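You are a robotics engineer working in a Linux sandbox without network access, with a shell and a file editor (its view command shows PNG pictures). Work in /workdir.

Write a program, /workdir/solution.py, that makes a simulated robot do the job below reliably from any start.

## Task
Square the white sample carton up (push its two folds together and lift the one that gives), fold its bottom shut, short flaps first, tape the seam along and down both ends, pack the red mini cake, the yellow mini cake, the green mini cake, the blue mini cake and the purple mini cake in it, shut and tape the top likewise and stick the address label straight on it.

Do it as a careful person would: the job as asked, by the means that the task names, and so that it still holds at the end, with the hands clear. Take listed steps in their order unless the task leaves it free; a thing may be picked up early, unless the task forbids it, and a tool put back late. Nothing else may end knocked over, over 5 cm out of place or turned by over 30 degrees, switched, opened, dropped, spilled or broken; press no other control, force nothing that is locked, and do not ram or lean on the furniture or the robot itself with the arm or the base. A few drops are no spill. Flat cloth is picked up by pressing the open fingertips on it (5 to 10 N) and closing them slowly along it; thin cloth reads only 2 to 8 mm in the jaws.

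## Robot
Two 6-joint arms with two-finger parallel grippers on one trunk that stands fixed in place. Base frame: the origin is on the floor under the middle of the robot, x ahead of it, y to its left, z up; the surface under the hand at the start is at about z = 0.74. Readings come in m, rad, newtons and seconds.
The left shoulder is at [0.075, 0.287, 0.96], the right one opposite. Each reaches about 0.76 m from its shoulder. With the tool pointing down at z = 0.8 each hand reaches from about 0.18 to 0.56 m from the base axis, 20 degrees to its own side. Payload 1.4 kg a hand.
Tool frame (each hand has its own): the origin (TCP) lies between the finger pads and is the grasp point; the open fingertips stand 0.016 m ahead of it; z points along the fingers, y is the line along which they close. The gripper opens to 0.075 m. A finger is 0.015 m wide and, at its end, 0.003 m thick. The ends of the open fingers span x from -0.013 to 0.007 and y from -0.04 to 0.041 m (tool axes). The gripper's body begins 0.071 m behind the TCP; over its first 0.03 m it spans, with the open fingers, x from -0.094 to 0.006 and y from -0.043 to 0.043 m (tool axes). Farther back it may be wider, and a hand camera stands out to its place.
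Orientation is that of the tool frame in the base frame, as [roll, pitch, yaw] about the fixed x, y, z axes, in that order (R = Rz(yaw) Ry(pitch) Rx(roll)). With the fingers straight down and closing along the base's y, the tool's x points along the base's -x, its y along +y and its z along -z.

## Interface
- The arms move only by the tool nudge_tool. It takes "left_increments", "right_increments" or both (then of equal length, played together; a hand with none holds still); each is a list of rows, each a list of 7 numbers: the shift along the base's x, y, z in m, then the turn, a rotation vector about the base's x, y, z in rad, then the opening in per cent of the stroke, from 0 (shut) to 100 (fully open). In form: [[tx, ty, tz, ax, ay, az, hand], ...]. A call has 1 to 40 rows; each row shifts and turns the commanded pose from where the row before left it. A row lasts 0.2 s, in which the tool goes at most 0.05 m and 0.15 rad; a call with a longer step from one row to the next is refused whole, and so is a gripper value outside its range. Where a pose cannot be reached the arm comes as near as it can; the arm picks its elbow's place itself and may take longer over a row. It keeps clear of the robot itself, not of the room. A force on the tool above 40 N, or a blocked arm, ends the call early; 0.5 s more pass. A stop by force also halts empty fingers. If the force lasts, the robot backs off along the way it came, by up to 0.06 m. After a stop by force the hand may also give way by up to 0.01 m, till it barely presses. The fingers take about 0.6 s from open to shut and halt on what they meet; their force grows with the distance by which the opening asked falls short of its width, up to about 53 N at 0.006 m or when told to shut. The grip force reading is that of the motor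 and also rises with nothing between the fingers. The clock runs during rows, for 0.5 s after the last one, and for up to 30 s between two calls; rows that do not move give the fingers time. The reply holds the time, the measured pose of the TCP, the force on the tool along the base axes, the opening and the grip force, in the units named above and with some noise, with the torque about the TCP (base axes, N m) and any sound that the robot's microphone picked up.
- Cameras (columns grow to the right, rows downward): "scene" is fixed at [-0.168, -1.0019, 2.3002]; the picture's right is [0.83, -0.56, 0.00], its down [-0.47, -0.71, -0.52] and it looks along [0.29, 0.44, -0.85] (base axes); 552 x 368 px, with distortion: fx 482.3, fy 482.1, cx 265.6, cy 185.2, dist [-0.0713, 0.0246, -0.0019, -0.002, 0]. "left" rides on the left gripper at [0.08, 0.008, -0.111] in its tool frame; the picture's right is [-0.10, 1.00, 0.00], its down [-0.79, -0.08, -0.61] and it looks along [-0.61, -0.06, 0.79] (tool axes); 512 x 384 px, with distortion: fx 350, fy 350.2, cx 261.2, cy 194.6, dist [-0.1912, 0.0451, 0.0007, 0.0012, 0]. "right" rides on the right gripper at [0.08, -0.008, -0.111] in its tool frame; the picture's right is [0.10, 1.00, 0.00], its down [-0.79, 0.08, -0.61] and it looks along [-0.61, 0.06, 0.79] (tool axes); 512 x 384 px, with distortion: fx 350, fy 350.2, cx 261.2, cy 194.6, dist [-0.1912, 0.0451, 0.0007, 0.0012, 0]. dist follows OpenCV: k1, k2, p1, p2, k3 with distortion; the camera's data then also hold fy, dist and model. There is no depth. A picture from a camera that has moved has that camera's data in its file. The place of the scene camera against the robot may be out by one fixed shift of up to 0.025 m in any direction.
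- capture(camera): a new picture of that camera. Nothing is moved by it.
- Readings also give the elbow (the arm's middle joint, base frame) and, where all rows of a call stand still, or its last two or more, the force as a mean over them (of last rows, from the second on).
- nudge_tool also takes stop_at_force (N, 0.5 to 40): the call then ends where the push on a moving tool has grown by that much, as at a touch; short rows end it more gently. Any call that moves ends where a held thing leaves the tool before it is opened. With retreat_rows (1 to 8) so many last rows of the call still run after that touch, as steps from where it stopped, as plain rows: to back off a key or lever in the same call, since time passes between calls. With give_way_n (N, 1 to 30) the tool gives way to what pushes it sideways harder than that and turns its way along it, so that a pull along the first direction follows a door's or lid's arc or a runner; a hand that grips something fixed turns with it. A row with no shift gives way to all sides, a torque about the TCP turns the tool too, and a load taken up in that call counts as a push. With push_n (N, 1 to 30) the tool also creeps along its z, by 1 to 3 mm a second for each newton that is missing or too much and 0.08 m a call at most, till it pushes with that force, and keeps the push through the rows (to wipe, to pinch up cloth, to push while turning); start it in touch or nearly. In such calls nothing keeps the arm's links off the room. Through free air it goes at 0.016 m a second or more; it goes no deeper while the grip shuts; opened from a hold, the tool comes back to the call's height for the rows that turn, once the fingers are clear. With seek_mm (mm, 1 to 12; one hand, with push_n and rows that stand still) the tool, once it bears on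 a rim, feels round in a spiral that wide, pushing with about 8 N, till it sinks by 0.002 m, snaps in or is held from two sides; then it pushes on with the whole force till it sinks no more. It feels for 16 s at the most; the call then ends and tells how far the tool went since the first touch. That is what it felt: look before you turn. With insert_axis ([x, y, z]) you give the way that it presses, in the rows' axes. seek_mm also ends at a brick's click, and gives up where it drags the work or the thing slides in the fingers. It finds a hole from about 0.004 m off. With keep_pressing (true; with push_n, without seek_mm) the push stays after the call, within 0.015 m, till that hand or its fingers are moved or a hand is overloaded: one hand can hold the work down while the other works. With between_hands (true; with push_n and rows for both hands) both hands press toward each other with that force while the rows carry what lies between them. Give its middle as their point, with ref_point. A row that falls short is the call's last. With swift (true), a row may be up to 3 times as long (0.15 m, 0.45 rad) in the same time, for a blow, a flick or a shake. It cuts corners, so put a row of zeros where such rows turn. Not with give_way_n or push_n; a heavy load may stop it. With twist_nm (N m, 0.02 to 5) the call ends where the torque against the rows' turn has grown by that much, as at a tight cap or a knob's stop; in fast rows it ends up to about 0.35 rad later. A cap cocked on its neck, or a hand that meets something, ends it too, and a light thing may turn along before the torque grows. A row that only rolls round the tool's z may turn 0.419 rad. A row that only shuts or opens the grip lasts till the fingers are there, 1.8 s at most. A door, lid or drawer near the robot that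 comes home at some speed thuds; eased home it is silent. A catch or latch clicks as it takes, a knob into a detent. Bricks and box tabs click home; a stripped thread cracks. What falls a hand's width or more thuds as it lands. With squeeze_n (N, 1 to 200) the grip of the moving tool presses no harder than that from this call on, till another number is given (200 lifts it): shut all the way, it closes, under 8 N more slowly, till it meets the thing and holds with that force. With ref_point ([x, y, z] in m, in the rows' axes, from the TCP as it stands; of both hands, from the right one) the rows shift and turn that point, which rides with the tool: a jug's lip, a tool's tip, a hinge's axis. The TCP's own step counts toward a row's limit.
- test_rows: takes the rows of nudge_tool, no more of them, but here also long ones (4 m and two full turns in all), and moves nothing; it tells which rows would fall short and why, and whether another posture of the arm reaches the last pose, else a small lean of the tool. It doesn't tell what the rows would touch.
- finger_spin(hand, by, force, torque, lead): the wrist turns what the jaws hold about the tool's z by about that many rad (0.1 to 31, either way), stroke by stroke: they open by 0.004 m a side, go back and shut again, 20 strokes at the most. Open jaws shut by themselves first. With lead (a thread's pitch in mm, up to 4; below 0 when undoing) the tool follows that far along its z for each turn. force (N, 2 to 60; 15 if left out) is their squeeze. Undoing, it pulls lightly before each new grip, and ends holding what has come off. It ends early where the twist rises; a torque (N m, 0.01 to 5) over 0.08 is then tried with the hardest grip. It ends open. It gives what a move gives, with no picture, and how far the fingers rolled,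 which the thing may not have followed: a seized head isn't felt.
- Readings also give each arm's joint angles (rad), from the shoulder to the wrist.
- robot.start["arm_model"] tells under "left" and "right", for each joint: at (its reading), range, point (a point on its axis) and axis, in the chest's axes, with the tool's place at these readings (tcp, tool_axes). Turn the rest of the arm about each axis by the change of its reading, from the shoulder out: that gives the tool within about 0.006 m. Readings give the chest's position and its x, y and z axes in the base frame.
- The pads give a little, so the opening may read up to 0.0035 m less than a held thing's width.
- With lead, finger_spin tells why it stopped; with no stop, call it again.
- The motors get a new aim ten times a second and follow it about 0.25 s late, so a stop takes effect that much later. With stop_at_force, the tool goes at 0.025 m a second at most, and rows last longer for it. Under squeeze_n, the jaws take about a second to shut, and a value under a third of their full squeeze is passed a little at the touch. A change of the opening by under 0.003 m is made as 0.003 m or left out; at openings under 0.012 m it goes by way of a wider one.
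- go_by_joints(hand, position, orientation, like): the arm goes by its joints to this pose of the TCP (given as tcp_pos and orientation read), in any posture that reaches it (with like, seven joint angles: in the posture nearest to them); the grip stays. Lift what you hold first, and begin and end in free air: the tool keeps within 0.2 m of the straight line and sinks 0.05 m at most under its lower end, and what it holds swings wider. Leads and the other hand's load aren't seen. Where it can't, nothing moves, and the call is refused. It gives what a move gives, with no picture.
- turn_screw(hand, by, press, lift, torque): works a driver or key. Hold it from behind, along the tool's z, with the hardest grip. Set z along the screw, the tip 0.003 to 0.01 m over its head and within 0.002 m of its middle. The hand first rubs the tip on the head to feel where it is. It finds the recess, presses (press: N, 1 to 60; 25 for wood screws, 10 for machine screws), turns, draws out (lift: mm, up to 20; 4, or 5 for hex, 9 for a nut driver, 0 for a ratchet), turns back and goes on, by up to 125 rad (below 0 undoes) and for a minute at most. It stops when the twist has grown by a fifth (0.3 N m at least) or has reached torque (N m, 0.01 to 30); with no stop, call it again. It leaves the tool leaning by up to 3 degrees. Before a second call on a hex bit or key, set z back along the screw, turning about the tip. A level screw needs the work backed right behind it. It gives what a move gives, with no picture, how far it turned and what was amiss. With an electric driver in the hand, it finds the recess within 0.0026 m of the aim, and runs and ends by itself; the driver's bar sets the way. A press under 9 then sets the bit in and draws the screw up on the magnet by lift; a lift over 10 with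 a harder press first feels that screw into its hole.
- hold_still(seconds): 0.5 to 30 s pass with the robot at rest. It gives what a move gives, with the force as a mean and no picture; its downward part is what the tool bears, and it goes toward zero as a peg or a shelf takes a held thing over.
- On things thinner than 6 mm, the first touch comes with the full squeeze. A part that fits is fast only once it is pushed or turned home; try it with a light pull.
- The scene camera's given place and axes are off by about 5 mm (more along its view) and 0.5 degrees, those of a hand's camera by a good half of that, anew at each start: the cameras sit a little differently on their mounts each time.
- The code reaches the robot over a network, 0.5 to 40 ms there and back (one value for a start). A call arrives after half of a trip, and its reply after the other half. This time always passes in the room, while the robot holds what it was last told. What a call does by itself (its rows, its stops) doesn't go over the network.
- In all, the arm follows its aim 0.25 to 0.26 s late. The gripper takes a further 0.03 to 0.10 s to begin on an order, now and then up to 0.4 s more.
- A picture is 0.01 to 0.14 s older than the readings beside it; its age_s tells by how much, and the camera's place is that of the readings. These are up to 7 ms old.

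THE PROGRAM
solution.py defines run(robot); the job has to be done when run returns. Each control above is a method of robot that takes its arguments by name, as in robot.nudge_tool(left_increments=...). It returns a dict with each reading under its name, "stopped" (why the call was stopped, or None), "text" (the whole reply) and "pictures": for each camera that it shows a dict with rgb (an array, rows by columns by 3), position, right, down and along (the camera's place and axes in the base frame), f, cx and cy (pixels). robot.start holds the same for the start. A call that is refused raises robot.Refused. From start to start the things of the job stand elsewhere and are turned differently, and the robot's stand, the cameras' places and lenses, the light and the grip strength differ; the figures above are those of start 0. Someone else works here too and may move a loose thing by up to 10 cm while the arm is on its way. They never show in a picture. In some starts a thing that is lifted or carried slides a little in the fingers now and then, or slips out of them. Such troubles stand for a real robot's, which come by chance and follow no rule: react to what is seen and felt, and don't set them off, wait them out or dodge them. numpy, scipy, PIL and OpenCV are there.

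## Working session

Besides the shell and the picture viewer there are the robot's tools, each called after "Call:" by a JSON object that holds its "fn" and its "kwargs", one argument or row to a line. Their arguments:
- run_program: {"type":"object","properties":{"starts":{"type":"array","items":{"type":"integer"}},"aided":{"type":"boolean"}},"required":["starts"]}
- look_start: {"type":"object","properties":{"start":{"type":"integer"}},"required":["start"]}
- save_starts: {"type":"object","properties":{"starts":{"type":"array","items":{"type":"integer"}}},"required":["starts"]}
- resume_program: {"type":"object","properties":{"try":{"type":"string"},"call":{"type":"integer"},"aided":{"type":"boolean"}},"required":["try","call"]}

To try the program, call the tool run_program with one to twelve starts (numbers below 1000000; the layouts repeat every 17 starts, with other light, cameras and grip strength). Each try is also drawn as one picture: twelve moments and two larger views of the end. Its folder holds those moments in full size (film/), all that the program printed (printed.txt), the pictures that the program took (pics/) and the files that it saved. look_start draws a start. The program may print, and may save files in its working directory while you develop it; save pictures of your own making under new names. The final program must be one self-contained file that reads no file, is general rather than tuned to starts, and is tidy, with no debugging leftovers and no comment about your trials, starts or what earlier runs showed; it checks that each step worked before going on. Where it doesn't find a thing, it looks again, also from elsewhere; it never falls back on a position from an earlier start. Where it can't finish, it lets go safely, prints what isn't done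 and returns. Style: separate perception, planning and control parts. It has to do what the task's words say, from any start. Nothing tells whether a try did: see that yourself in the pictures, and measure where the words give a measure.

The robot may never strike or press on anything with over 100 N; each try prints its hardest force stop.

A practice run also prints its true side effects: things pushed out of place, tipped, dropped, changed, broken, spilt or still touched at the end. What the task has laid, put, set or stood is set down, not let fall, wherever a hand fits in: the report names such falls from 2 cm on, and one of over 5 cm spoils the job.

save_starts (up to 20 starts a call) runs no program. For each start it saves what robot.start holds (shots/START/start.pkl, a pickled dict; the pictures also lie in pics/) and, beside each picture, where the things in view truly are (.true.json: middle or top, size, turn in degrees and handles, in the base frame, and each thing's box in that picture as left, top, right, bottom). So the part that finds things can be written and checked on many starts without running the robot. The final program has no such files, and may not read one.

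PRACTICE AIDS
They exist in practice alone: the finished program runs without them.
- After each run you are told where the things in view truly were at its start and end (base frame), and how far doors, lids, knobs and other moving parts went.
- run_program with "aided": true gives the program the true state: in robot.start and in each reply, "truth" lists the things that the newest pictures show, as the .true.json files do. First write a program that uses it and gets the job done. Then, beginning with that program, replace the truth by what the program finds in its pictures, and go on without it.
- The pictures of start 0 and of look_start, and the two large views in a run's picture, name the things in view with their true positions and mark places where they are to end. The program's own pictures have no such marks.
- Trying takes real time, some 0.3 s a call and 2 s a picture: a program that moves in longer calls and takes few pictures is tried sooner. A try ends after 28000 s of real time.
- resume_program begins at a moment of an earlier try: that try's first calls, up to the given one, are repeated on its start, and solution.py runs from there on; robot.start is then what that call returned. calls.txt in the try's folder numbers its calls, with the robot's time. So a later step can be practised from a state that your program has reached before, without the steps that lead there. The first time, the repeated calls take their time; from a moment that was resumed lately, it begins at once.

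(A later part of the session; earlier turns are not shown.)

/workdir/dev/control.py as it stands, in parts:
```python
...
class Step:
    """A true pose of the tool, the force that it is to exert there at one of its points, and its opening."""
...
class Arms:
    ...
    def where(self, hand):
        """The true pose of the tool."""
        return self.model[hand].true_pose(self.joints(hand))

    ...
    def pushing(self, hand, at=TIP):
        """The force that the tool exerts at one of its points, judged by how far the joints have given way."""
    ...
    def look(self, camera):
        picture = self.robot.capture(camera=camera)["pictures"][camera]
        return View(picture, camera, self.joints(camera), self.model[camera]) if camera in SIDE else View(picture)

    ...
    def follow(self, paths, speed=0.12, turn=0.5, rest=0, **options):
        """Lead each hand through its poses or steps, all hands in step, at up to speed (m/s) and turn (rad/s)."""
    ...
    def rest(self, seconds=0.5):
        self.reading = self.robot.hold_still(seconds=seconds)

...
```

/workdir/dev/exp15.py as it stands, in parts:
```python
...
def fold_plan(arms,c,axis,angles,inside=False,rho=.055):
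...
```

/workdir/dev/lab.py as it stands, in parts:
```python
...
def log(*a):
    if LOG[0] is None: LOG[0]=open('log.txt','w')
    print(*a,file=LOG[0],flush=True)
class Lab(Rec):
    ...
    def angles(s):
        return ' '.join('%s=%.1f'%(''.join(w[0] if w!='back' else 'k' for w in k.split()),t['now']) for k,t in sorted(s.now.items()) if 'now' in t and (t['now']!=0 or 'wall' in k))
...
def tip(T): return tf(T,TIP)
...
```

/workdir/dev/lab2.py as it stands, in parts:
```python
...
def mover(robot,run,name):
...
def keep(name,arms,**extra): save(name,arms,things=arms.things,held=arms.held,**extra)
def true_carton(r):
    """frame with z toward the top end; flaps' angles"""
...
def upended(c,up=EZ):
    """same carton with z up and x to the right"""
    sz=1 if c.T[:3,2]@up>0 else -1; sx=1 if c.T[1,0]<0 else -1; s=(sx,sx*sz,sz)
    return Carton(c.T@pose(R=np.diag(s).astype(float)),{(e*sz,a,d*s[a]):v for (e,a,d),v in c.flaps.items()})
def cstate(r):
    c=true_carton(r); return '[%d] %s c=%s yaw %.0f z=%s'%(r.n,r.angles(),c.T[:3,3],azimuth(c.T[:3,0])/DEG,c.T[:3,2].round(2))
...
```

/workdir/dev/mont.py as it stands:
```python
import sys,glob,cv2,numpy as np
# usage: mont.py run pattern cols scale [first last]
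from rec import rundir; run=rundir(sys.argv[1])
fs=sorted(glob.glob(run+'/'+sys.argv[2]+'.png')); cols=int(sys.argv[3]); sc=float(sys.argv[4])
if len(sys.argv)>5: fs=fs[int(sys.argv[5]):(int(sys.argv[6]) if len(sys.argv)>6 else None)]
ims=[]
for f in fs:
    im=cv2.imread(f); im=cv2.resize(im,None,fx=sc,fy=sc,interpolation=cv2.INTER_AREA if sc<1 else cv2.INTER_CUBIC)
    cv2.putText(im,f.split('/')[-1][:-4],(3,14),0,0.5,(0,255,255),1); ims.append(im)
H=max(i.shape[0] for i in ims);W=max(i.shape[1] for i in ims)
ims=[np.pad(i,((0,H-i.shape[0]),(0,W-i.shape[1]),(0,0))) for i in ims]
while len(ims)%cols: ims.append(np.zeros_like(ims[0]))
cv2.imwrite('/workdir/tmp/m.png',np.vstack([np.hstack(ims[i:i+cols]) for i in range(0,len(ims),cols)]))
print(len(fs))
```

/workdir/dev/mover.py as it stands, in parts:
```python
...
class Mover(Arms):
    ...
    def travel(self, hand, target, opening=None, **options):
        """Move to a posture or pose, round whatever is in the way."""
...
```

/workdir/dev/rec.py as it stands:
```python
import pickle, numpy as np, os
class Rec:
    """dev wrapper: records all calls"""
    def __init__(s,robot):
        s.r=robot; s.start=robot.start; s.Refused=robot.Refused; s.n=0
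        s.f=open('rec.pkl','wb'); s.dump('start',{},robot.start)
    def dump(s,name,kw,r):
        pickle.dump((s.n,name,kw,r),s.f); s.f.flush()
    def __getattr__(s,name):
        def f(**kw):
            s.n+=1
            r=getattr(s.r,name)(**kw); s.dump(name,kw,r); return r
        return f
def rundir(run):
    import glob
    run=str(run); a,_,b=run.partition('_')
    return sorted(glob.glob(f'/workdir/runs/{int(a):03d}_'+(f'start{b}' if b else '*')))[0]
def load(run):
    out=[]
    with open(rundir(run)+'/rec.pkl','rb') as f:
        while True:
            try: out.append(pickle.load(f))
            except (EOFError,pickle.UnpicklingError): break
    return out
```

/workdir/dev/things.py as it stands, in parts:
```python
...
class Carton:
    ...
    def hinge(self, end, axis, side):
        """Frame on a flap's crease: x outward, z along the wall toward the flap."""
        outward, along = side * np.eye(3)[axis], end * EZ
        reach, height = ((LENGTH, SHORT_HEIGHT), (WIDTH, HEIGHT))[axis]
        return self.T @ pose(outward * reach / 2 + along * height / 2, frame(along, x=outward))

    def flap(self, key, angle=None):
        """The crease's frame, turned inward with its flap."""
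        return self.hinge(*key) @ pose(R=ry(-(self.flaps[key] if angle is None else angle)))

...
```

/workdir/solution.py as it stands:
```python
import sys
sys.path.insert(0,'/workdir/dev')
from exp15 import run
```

```bash
cd /workdir/dev; sed 's/array//g; s/kw=[0-9.]* //; s/rw=[0-9.]* //' ../runs/031_start3/log.txt | cut -c1-170 ; python mont.py 31 'pics/*scene' 4 .85 2 10
```

```text
[169] kbf=7.2 fbf=0.4 lbf=-0.2 lw=82.7 rbf=-0.6 c=[ 0.386 -0.249  0.876] yaw -90 z=[ 0. -0. -1.]
fold 0.29048773708024705 [(np.float64(0.2849853304837531), ([ 0.814, -0.47 , -0.342]), ([-0.48 , -0.211, -0.852])), (np.float64(0.23817200366533794), ([ 0.166,  0.621, -0
in [173] kbf=6.3 fbf=-0.5 ftf=1.3 lbf=-0.2 lw=82.7 rbf=-0.6 c=[ 0.378 -0.247  0.878] yaw -84 z=[-0.02  0.   -1.  ] [([ 1.2, -1. , -0.9]), ([-0.2,  0.1,  1.3])]
-5 [174] kbf=1.8 fbf=-4.6 ftf=1.2 lbf=-0.2 lw=83.9 rbf=-0.6 c=[ 0.38  -0.246  0.876] yaw -85 z=[-0.  0. -1.] [([ 2.9, -1.1, -0.9]), ([-1.2,  0.5,  0.9])]
-20 [175] kbf=-4.0 ktf=0.4 fbf=-10.2 lbf=-0.2 lw=86.5 rbf=-0.6 c=[ 0.379 -0.244  0.877] yaw -84 z=[ 0.01 -0.   -1.  ] [([ 4.8, -1.5, -1.3]), ([-2.2,  1.1, -0.2])]
-35 [176] kbf=-11.6 ktf=0.4 fbf=-17.7 lbf=-0.2 lw=85.9 rbf=-0.6 c=[ 0.381 -0.245  0.876] yaw -85 z=[ 0. -0. -1.] [([ 5.4, -1.6, -1.6]), ([-3.2,  2.4, -2.9])]
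spread [179] kbf=-1.8 ktf=0.4 fbf=-4.7 lbf=-0.2 lw=85.9 rbf=-0.6 c=[ 0.381 -0.245  0.876] yaw -85 z=[ 0. -0. -1.] [([-2.7,  2.5,  1.8]), ([-0.2,  0.7, -0.7])]
ck spread 179
fold 0.3950231651999003 [(np.float64(0.32253256096426486), ([ 0.321, -0.557, -0.766]), ([-0.383,  0.663, -0.643])), (np.float64(0.4023734813920894), ([ 0.296,  0.171, -0.
near [182] kbf=-1.8 fbf=-4.7 lbf=-0.2 ltf=1.3 lw=85.9 rbf=-0.6 c=[ 0.381 -0.244  0.876] yaw -84 z=[ 0.  0. -1.] [([-0.1, -0.7, -1.2]), ([ 0.2,  0.2, -0.9])]
0 [183] kbf=-1.8 fbf=-4.7 lbf=1.8 lw=85.8 rbf=2.7 c=[ 0.381 -0.238  0.876] yaw -84 z=[ 0. -0. -1.] [([ 0.2, -0.9, -0.6]), ([-1. ,  1.2,  2.5])]
15 [184] kbf=-1.8 fbf=-4.7 lbf=6.5 ltf=1.3 lw=85.8 rbf=8.5 c=[ 0.38  -0.238  0.876] yaw -84 z=[-0.  0. -1.] [([ 0. , -2.2, -0.6]), ([-0.8,  2.4,  2.7])]
30 [185] kbf=-1.8 fbf=-4.7 lbf=12.8 ltf=1.3 lw=85.5 rbf=15.3 c=[ 0.38  -0.239  0.876] yaw -84 z=[-0.  0. -1.] [([ 0.7, -4.2, -2. ]), ([-0.9,  3.3,  2. ])]
45 [186] kbf=-2.1 fbf=-4.7 lbf=14.7 ltf=1.3 lw=81.3 rbf=27.7 c=[ 0.379 -0.246  0.876] yaw -86 z=[-0.01  0.   -1.  ] [([ 0.4, -4.8, -2.2]), ([-1.1,  3.7,  1.9])]
top [187] kbf=-2.1 fbf=-4.7 lbf=14.7 ltf=1.3 lw=81.3 rbf=27.7 c=[ 0.379 -0.246  0.876] yaw -86 z=[-0.01  0.   -1.  ] [([ 0.4, -4.8, -2.2]), ([-1.1,  3.7,  1.9])]
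back [188] kbf=-1.8 fbf=-4.7 lbf=2.2 ltf=1.3 lw=80.3 rbf=10.5 c=[ 0.373 -0.245  0.876] yaw -85 z=[-0.01  0.   -1.  ] [([-0.3,  0.7,  1.3]), ([-0.3,  0.8,  1.3])]
3s [190] kbf=-1.8 fbf=-4.7 lbf=2.2 ltf=1.3 lw=80.3 rbf=10.5 c=[ 0.373 -0.245  0.876] yaw -85 z=[-0.01  0.   -1.  ] [([-0.3,  0.7,  1.3]), ([-0.3,  0.8,  1.3])]
ck short45 190
45 [191] kbf=-3.3 fbf=-4.7 lbf=15.2 ltf=1.3 lw=79.1 rbf=27.3 c=[ 0.372 -0.245  0.876] yaw -85 z=[-0.01  0.   -1.  ] [([ 0.8, -4.7, -2.6]), ([-0.8,  3.6,  1.1])]
60 [192] kbf=-4.2 fbf=-4.7 lbf=22.8 ltf=1.3 lw=79.1 rbf=31.0 c=[ 0.373 -0.245  0.876] yaw -85 z=[-0.01  0.   -1.  ] [([ 1.4, -6.2, -4.1]), ([-0.2,  4.5, -2. ])]
75 [193] kbf=-4.9 fbf=-5.3 lbf=35.1 ltf=1.3 lw=79.0 rbf=33.9 c=[ 0.376 -0.245  0.876] yaw -85 z=[-0.01  0.   -1.  ] [([ 1.6, -6.7, -5.2]), ([-0.1,  5.8, -3.6])]
90 [194] kbf=-6.5 fbf=-6.8 lbf=44.2 lw=80.2 rbf=43.3 c=[ 0.383 -0.246  0.876] yaw -85 z=[ 0.01 -0.   -1.  ] [([ 1.7, -7.3, -6.3]), ([-0.2,  5.7, -5.4])]
top [195] kbf=-6.5 fbf=-6.8 lbf=44.2 lw=80.2 rbf=43.3 c=[ 0.383 -0.246  0.876] yaw -85 z=[ 0.01 -0.   -1.  ] [([ 1.7, -7.3, -6.3]), ([-0.2,  5.7, -5.4])]
back [196] kbf=-1.8 fbf=-4.7 lbf=19.6 ltf=1.3 lw=79.8 rbf=19.2 c=[ 0.37  -0.247  0.876] yaw -83 z=[-0.01  0.   -1.  ] [([-0.4,  0.8,  1.5]), ([-0.4,  0.8,  1.4])]
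3s [198] kbf=-1.8 fbf=-4.7 lbf=19.6 ltf=1.3 lw=79.8 rbf=19.2 c=[ 0.37  -0.247  0.876] yaw -83 z=[-0.01  0.   -1.  ] [([-0.4,  0.8,  1.5]), ([-0.4,  0.8,  1.4])]
ck short90 198
80 [199] kbf=-5.7 fbf=-7.4 lbf=44.9 lw=79.9 rbf=39.1 c=[ 0.378 -0.244  0.876] yaw -83 z=[ 0.01 -0.   -1.  ] [([ 2.4, -5.9, -6.1]), ([-0.7,  5.3, -3. ])]
95 [200] kbf=-6.0 fbf=-7.7 lbf=51.1 lw=81.4 rbf=45.6 c=[ 0.383 -0.245  0.876] yaw -82 z=[ 0.01 -0.   -1.  ] [([ 2.4, -6.6, -7.1]), ([-0.3,  5.4, -5.7])]
110 [201] kbf=-5.6 fbf=-6.6 lbf=62.0 lw=84.3 rbf=58.9 c=[ 0.387 -0.249  0.876] yaw -81 z=[-0. -0. -1.] [([ 1.2, -5.1, -6.8]), ([ 0.5,  4.4, -8.3])]
125 [202] kbf=-4.4 fbf=-6.0 lbf=73.1 lw=86.2 rbf=69.2 c=[ 0.392 -0.251  0.875] yaw -81 z=[-0.01 -0.   -1.  ] [([-0.5, -2.7, -5.7]), ([  2.3,   3.1, -12.2])]
top [203] kbf=-4.4 fbf=-6.0 lbf=73.1 lw=86.2 rbf=69.2 c=[ 0.392 -0.251  0.875] yaw -81 z=[-0.01 -0.   -1.  ] [([-0.5, -2.7, -5.7]), ([  2.3,   3.1, -12.2])]
back [204] kbf=-1.8 fbf=-4.6 lbf=44.8 ltf=1.3 lw=84.9 rbf=38.0 c=[ 0.37  -0.241  0.876] yaw -82 z=[-0.01  0.   -1.  ] [([-1.2,  0.8,  0.9]), ([-0.6,  1.2,  1.3])]
3s [206] kbf=-1.8 fbf=-4.6 lbf=44.8 ltf=1.3 lw=84.9 rbf=38.0 c=[ 0.37  -0.241  0.876] yaw -82 z=[-0.01  0.   -1.  ] [([-1.2,  0.8,  0.9]), ([-0.7,  1.3,  1.6])]
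ck short125 206
8
```

View /workdir/tmp/m.png

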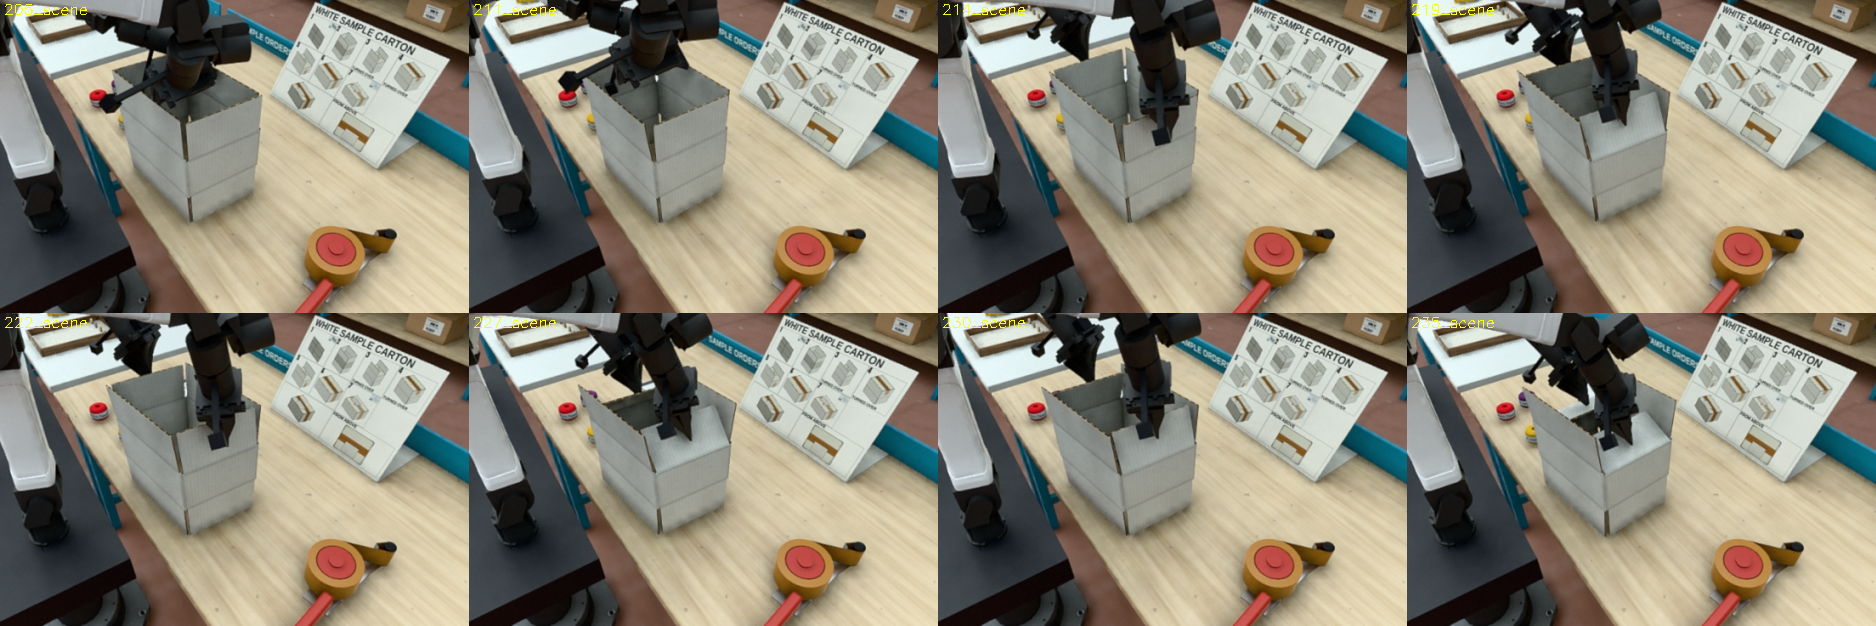

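```bash
cd /workdir/dev
cat > exp16.py <<'E'
from exp15 import *
def fold(arms,r,c,axis,S,angles,F=4):
    sides={'left':-1,'right':1} if axis==0 else {'left':1,'right':-1}
    R=lambda h,a: c.flap((1,axis,sides[h]),a*DEG)[:3,:3]
    f={h:vec(-F,0,0) for h in SIDE}
    for a,b in zip(angles,angles[1:]):
        arms.follow({h:[Step(S(h,x),R(h,x)@f[h]) for x in np.linspace(a,b,4)[1:]] for h in SIDE},speed=.07)
        loc={h:tf(inv(c.hinge(1,axis,sides[h])),tip(arms.where(h))) for h in SIDE}
        for h in SIDE:
            f[h]=np.clip(R(h,b).T@arms.pushing(h),(-16,-2,-3),(0,2,3))
        log(b,cstate(r),[(round(np.arctan2(-p[0],p[2])/DEG),round(1000*np.hypot(p[0],p[2])),round(1000*p[1])) for p in loc.values()],[x.round(1) for x in f.values()])
def run(robot):
    r,arms,_=mover(robot,'31_3','spread'); arms.look('scene')
    c=arms.things['carton']=upended(true_carton(r)); log(cstate(r))
    def show(tag,look=False):
        if look: arms.look('scene')
        log(tag,cstate(r),[arms.pushing(h).round(1) for h in SIDE])
    def sweep(S,a,b,speed=.06): return arms.follow({h:[S(h,x) for x in np.linspace(a,b,5)] for h in SIDE},speed=speed)
    S=fold_plan(arms,c,0,(-20,30,70,130),rho=.06)
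    for h in ('right','left'): arms.travel(h,S(h,-30),0)
    sweep(S,-30,-5)
    fold(arms,r,c,0,S,(-5,15,35,55,75,90,105,105)); show('top',1)
    sweep(S,105,40); show('back',1)
    fold(arms,r,c,0,S,(40,80,105,120,130,130)); show('top',1)
    sweep(S,130,50); show('back',1); arms.rest(10); show('10s'); keep('short',arms)
E
python dry.py exp16 31_3 179 && sed -i 's/from exp[0-9]* /from exp16 /' ../solution.py
cat > sl.sh <<'E'
#!/bin/bash
# short log
sed 's/array//g; s/np.float64//g; s/kw=[0-9.]* //; s/rw=[0-9.]* //; s/  */ /g; s/\[ /[/g; s/(\[/[/g; s/\])/]/g' /workdir/runs/$(printf %03d $1)_start${2:-*}/log.txt | cut -c1-${3:-190}
E
chmod +x sl.sh
```

```text
ck short 202
dry ok, 33 s
```

Call:
{"fn": "resume_program", "kwargs": {
  "try": "031_start3",
  "call": 179,
  "aided": true
}}

```text
start 3: the program ran to its end; ended at 221 s after 23 calls; force stops 0; side effects: none; picture: runs/032_start3/film.png
truly, at the start (base frame, m): white sample carton middle [0.372, -0.214, 0.742], turned -88.0 degrees; mini cake middle [0.294, 0.19, 0.76], turned 18.0 degrees; white sample carton inside top [0.327, -0.216, 0.828], turned -88.0 degrees; mini cake middle [0.327, 0.031, 0.76], turned -106.0 degrees; mini cake middle [0.42, -0.016, 0.76], turned -171.0 degrees; mini cake middle [0.541, -0.087, 0.76], turned 9.0 degrees; mini cake middle [0.376, 0.221, 0.76], turned -108.0 degrees; address label middle [0.537, 0.071, 0.815], turned -88.0 degrees; white sample carton left bottom flap middle [0.28, -0.183, 0.749], turned to 0.0 degrees (shut 90.0, open 0.0); white sample carton left wall middle [0.37, -0.179, 0.749], turned to 2.0 degrees (shut 90.0, open 0.0); white sample carton front bottom flap middle [0.278, -0.218, 0.742], turned to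 0.0 degrees (shut 90.0, open 0.0); white sample carton left top flap middle [0.46, -0.175, 0.749], turned to 0.0 degrees (shut 90.0, open 0.0); white sample carton front top flap middle [0.465, -0.21, 0.742], turned to 0.0 degrees (shut 90.0, open 0.0); white sample carton back bottom flap middle [0.285, -0.388, 0.752], turned to 0.0 degrees (shut 90.0, open 0.0); white sample carton back wall middle [0.379, -0.384, 0.752], turned to 178.0 degrees (shut 90.0, open 0.0); white sample carton right bottom flap middle [0.29, -0.423, 0.745], turned to -0.0 degrees (shut 90.0, open 0.0)
truly, at the end (base frame, m): white sample carton middle [0.297, -0.254, 0.876], turned -81.0 degrees; mini cake middle [0.294, 0.19, 0.76], turned 18.0 degrees; white sample carton inside top [0.383, -0.241, 0.921], turned -81.0 degrees; mini cake middle [0.327, 0.031, 0.76], turned -106.0 degrees; mini cake middle [0.42, -0.014, 0.76], turned -170.0 degrees; mini cake middle [0.541, -0.087, 0.76], turned 9.0 degrees; mini cake middle [0.376, 0.221, 0.76], turned -108.0 degrees; address label middle [0.537, 0.071, 0.815], turned -88.0 degrees; white sample carton right bottom flap middle [0.397, -0.323, 0.938], turned to 70.2 degrees (shut 90.0, open 0.0); white sample carton left bottom flap middle [0.369, -0.164, 0.931], turned to 79.0 degrees (shut 90.0, open 0.0); white sample carton left wall middle [0.364, -0.122, 0.876], turned to 88.6 degrees (shut 90.0, open 0.0); white sample carton right wall middle [0.403, -0.363, 0.876], turned to 88.6 degrees (shut 90.0, open 0.0); white sample carton front bottom flap middle [0.294, -0.255, 0.97], turned to -4.6 degrees (shut 90.0, open 0.0); white sample carton back bottom flap middle [0.47, -0.23, 0.97], turned to -1.4 degrees (shut 90.0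, open 0.0); white sample carton back wall middle [0.469, -0.231, 0.876], turned to 91.4 degrees (shut 90.0, open 0.0); white sample carton left top flap middle [0.364, -0.123, 0.787], turned to 1.2 degrees (shut 90.0, open 0.0)
truly, parts that move: white sample carton left bottom flap turns from 90 (shut) to 0 (open) degrees: 0 at the start, -0.2 to 144.3 on the way, 79 at the end; white sample carton left wall turns from 90 (shut) to 0 (open) degrees: 2 at the start, 2 to 91 on the way, 88.6 at the end; white sample carton front bottom flap turns from 90 (shut) to 0 (open) degrees: 0 at the start, -17.7 to 0.4 on the way, -4.6 at the end; white sample carton left top flap turns from 90 (shut) to 0 (open) degrees: 0 at the start, 0 to 1.3 on the way, 1.2 at the end; white sample carton front top flap turns from 90 (shut) to 0 (open) degrees: 0 at the start, 0 to 1.3 on the way, 1.2 at the end; white sample carton back bottom flap turns from 90 (shut) to 0 (open) degrees: 0 at the start, -11.6 to 7.2 on the way, -1.4 at the end; white sample carton back wall turns from 90 (shut) to 0 (open) degrees: 178 at the start, 89 to 178 on the way, 91.4 at the end; white sample carton right bottom flap turns from 90 (shut) to 0 (open) degrees: -0 at the start, -0.6 to 127.3 on the way, 70.2 at the end
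ck short 202
```

```bash
cd /workdir/dev; ./sl.sh 32
```

```text
[180] kbf=-1.8 ktf=0.4 fbf=-4.7 lbf=-0.2 lw=85.9 rbf=-0.6 c=[0.381 -0.245 0.876] yaw -85 z=[0. -0. -1.]
fold 0.3618341665008522 [((0.2951778929684524), [0.321, -0.557, -0.766], [-0.383, 0.663, -0.643]), ((0.3713848423555452), [0.296, 0.171, -0.94 ], [-0.526, -0.792, -0.31 ])]
15 [184] kbf=-1.8 fbf=-4.7 lbf=14.2 lw=85.8 rbf=17.7 c=[0.378 -0.241 0.877] yaw -85 z=[0. -0.01 -1. ] [(8, 63, -3), (10, 52, -2)] [[-4.4, 0. , -0.4], [-2.9, -0.9, 3. ]]
35 [185] kbf=-2.5 fbf=-4.6 lbf=17.6 ltf=1.2 lw=80.3 rbf=26.5 c=[0.374 -0.245 0.876] yaw -87 z=[-0.01 0. -1. ] [(18, 46, -5), (21, 57, -4)] [[-5.5, 0.6, 0.9], [-4.1, -0.4, 3. ]]
55 [186] kbf=-7.1 fbf=-5.2 lbf=38.4 ltf=1.2 lw=80.3 rbf=45.1 c=[0.374 -0.245 0.876] yaw -87 z=[-0.01 0. -1. ] [(43, 47, -2), (43, 55, -2)] [[-7.3, 0.3, 2.5], [-5.1, -0. , 3. ]]
75 [187] kbf=-10.2 fbf=-7.4 lbf=53.6 ltf=1.2 lw=82.3 rbf=60.6 c=[0.377 -0.248 0.876] yaw -86 z=[-0.01 0. -1. ] [(59, 50, -3), (59, 53, 0)] [[-10.5, -0.4, 3. ], [-7.6, 0.7, 3. ]]
90 [188] kbf=-8.5 fbf=-7.3 lbf=70.2 ltf=1.2 lw=85.4 rbf=72.3 c=[0.382 -0.251 0.876] yaw -85 z=[-0.01 0. -1. ] [(76, 53, -8), (72, 49, 3)] [[-12.6, -0.6, 3. ], [-11.1, 1.8, 3. ]]
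105 [189] kbf=-1.4 fbf=-4.6 lbf=143.8 ltf=1.2 lw=91.0 rbf=118.5 c=[0.376 -0.24 0.876] yaw -83 z=[0. 0. -1.] [(144, 62, 5), (114, 60, -7)] [[-6.8, 1. , -0.5], [-3.2, -0.1, 2.3]]
105 [190] kbf=-1.4 fbf=-4.6 lbf=144.3 ltf=1.2 lw=90.4 rbf=113.9 c=[0.375 -0.238 0.876] yaw -83 z=[0. 0. -1.] [(143, 61, 8), (108, 64, -7)] [[-1. , 1.6, -2.6], [0. , -1.1, 0.7]]
top [191] kbf=-1.4 fbf=-4.6 lbf=144.3 ltf=1.2 lw=90.4 rbf=113.9 c=[0.375 -0.238 0.876] yaw -83 z=[0. 0. -1.] [[-1.9, 2.6, -0.3], [-1.2, 1.2, 1.8]]
back [193] kbf=-1.4 fbf=-4.6 lbf=79.0 ltf=1.2 lw=90.1 rbf=62.8 c=[0.377 -0.239 0.876] yaw -83 z=[0. 0. -1.] [[-0.8, 1.4, 1.3], [-0.9, 0.7, 3. ]]
80 [194] kbf=-1.4 fbf=-4.6 lbf=92.5 ltf=1.2 lw=90.1 rbf=82.0 c=[0.377 -0.239 0.876] yaw -83 z=[0. 0. -1.] [(89, 45, 6), (81, 60, -9)] [[-2.8, -0.6, 1. ], [-1.1, 0.1, 0.2]]
105 [195] kbf=-1.4 fbf=-4.6 lbf=106.4 ltf=1.2 lw=89.7 rbf=99.9 c=[0.381 -0.241 0.876] yaw -82 z=[0. 0. -1.] [(103, 58, 0), (98, 57, -4)] [[-2.3, -0.5, 1. ], [-2.3, 0.8, 0.8]]
120 [196] kbf=-1.4 fbf=-4.6 lbf=122.3 ltf=1.2 lw=88.6 rbf=116.1 c=[0.383 -0.241 0.876] yaw -81 z=[-0. 0. -1.] [(119, 61, -2), (113, 58, 0)] [[-1.6, 0. , -0.1], [-2.9, 1. , 1.4]]
130 [197] fbf=-4.6 lbf=129.6 ltf=1.2 lw=88.6 rbf=126.3 c=[0.383 -0.241 0.876] yaw -81 z=[0. -0. -1.] [(126, 64, -2), (122, 59, 4)] [[-1.1, 0.6, -1.8], [-3. , 0.5, 1.3]]
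130 [198] fbf=-4.6 lbf=128.7 ltf=1.2 lw=88.6 rbf=127.3 c=[0.383 -0.241 0.876] yaw -81 z=[0. -0. -1.] [(125, 62, -1), (124, 61, 3)] [[-0.9, 0.9, -2.9], [-2.4, -0.3, 0.5]]
top [199] fbf=-4.6 lbf=128.7 ltf=1.2 lw=88.6 rbf=127.3 c=[0.383 -0.241 0.876] yaw -81 z=[0. -0. -1.] [[-1.2, 2.7, 1.1], [-0.2, -1.1, -2.2]]
back [201] kbf=-1.4 fbf=-4.6 lbf=79.0 ltf=1.2 lw=88.6 rbf=70.2 c=[0.383 -0.242 0.876] yaw -81 z=[-0. 0. -1.] [[-0.6, 1.2, 1.6], [-1.1, 0.3, 4.1]]
10s [202] kbf=-1.4 fbf=-4.6 lbf=79.0 ltf=1.2 lw=88.6 rbf=70.2 c=[0.383 -0.242 0.876] yaw -81 z=[-0. 0. -1.] [[-0.7, 1.3, 1.6], [-1.1, 0.3, 3.8]]
ck short 202
```

```bash
cd /workdir && ls dev && wc -l dev/*.py
```

```text
__pycache__
ba.py
cam0.py
control.py
ctl0.py
dry.py
exp10.py
exp11.py
exp12.py
exp13.py
exp14.py
exp15.py
exp16.py
exp3.py
exp4.py
exp5.py
exp6.py
exp7.py
exp8.py
exp9.py
fitk.py
geometry.py
gunlook.py
kin.py
lab.py
lab2.py
layouts.py
mba.py
mont.py
mosaic.py
mover.py
old
ovl.py
pick_survey.py
planning.py
rec.py
sfm.py
sl.sh
stiff.py
stiff2.py
survey.py
things.py
tumb0.py
tumb1.py
tumb2.py
tumb3.py
tumb4.py
views.py
    62 dev/ba.py
    29 dev/cam0.py
   166 dev/control.py
    17 dev/ctl0.py
    34 dev/dry.py
    37 dev/exp10.py
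    13 dev/exp11.py
    18 dev/exp12.py
    13 dev/exp13.py
    32 dev/exp14.py
    36 dev/exp15.py
    25 dev/exp16.py
    21 dev/exp3.py
    29 dev/exp4.py
    28 dev/exp5.py
    26 dev/exp6.py
    27 dev/exp7.py
    20 dev/exp8.py
    34 dev/exp9.py
    51 dev/fitk.py
   219 dev/geometry.py
    12 dev/gunlook.py
    70 dev/kin.py
    52 dev/lab.py
    46 dev/lab2.py
    28 dev/layouts.py
    82 dev/mba.py
    14 dev/mont.py
    20 dev/mosaic.py
    96 dev/mover.py
    18 dev/ovl.py
    59 dev/pick_survey.py
   128 dev/planning.py
    24 dev/rec.py
    47 dev/sfm.py
    22 dev/stiff.py
    15 dev/stiff2.py
    17 dev/survey.py
    39 dev/things.py
    25 dev/tumb0.py
    25 dev/tumb1.py
    33 dev/tumb2.py
    19 dev/tumb3.py
    22 dev/tumb4.py
   212 dev/views.py
  2062 total
```

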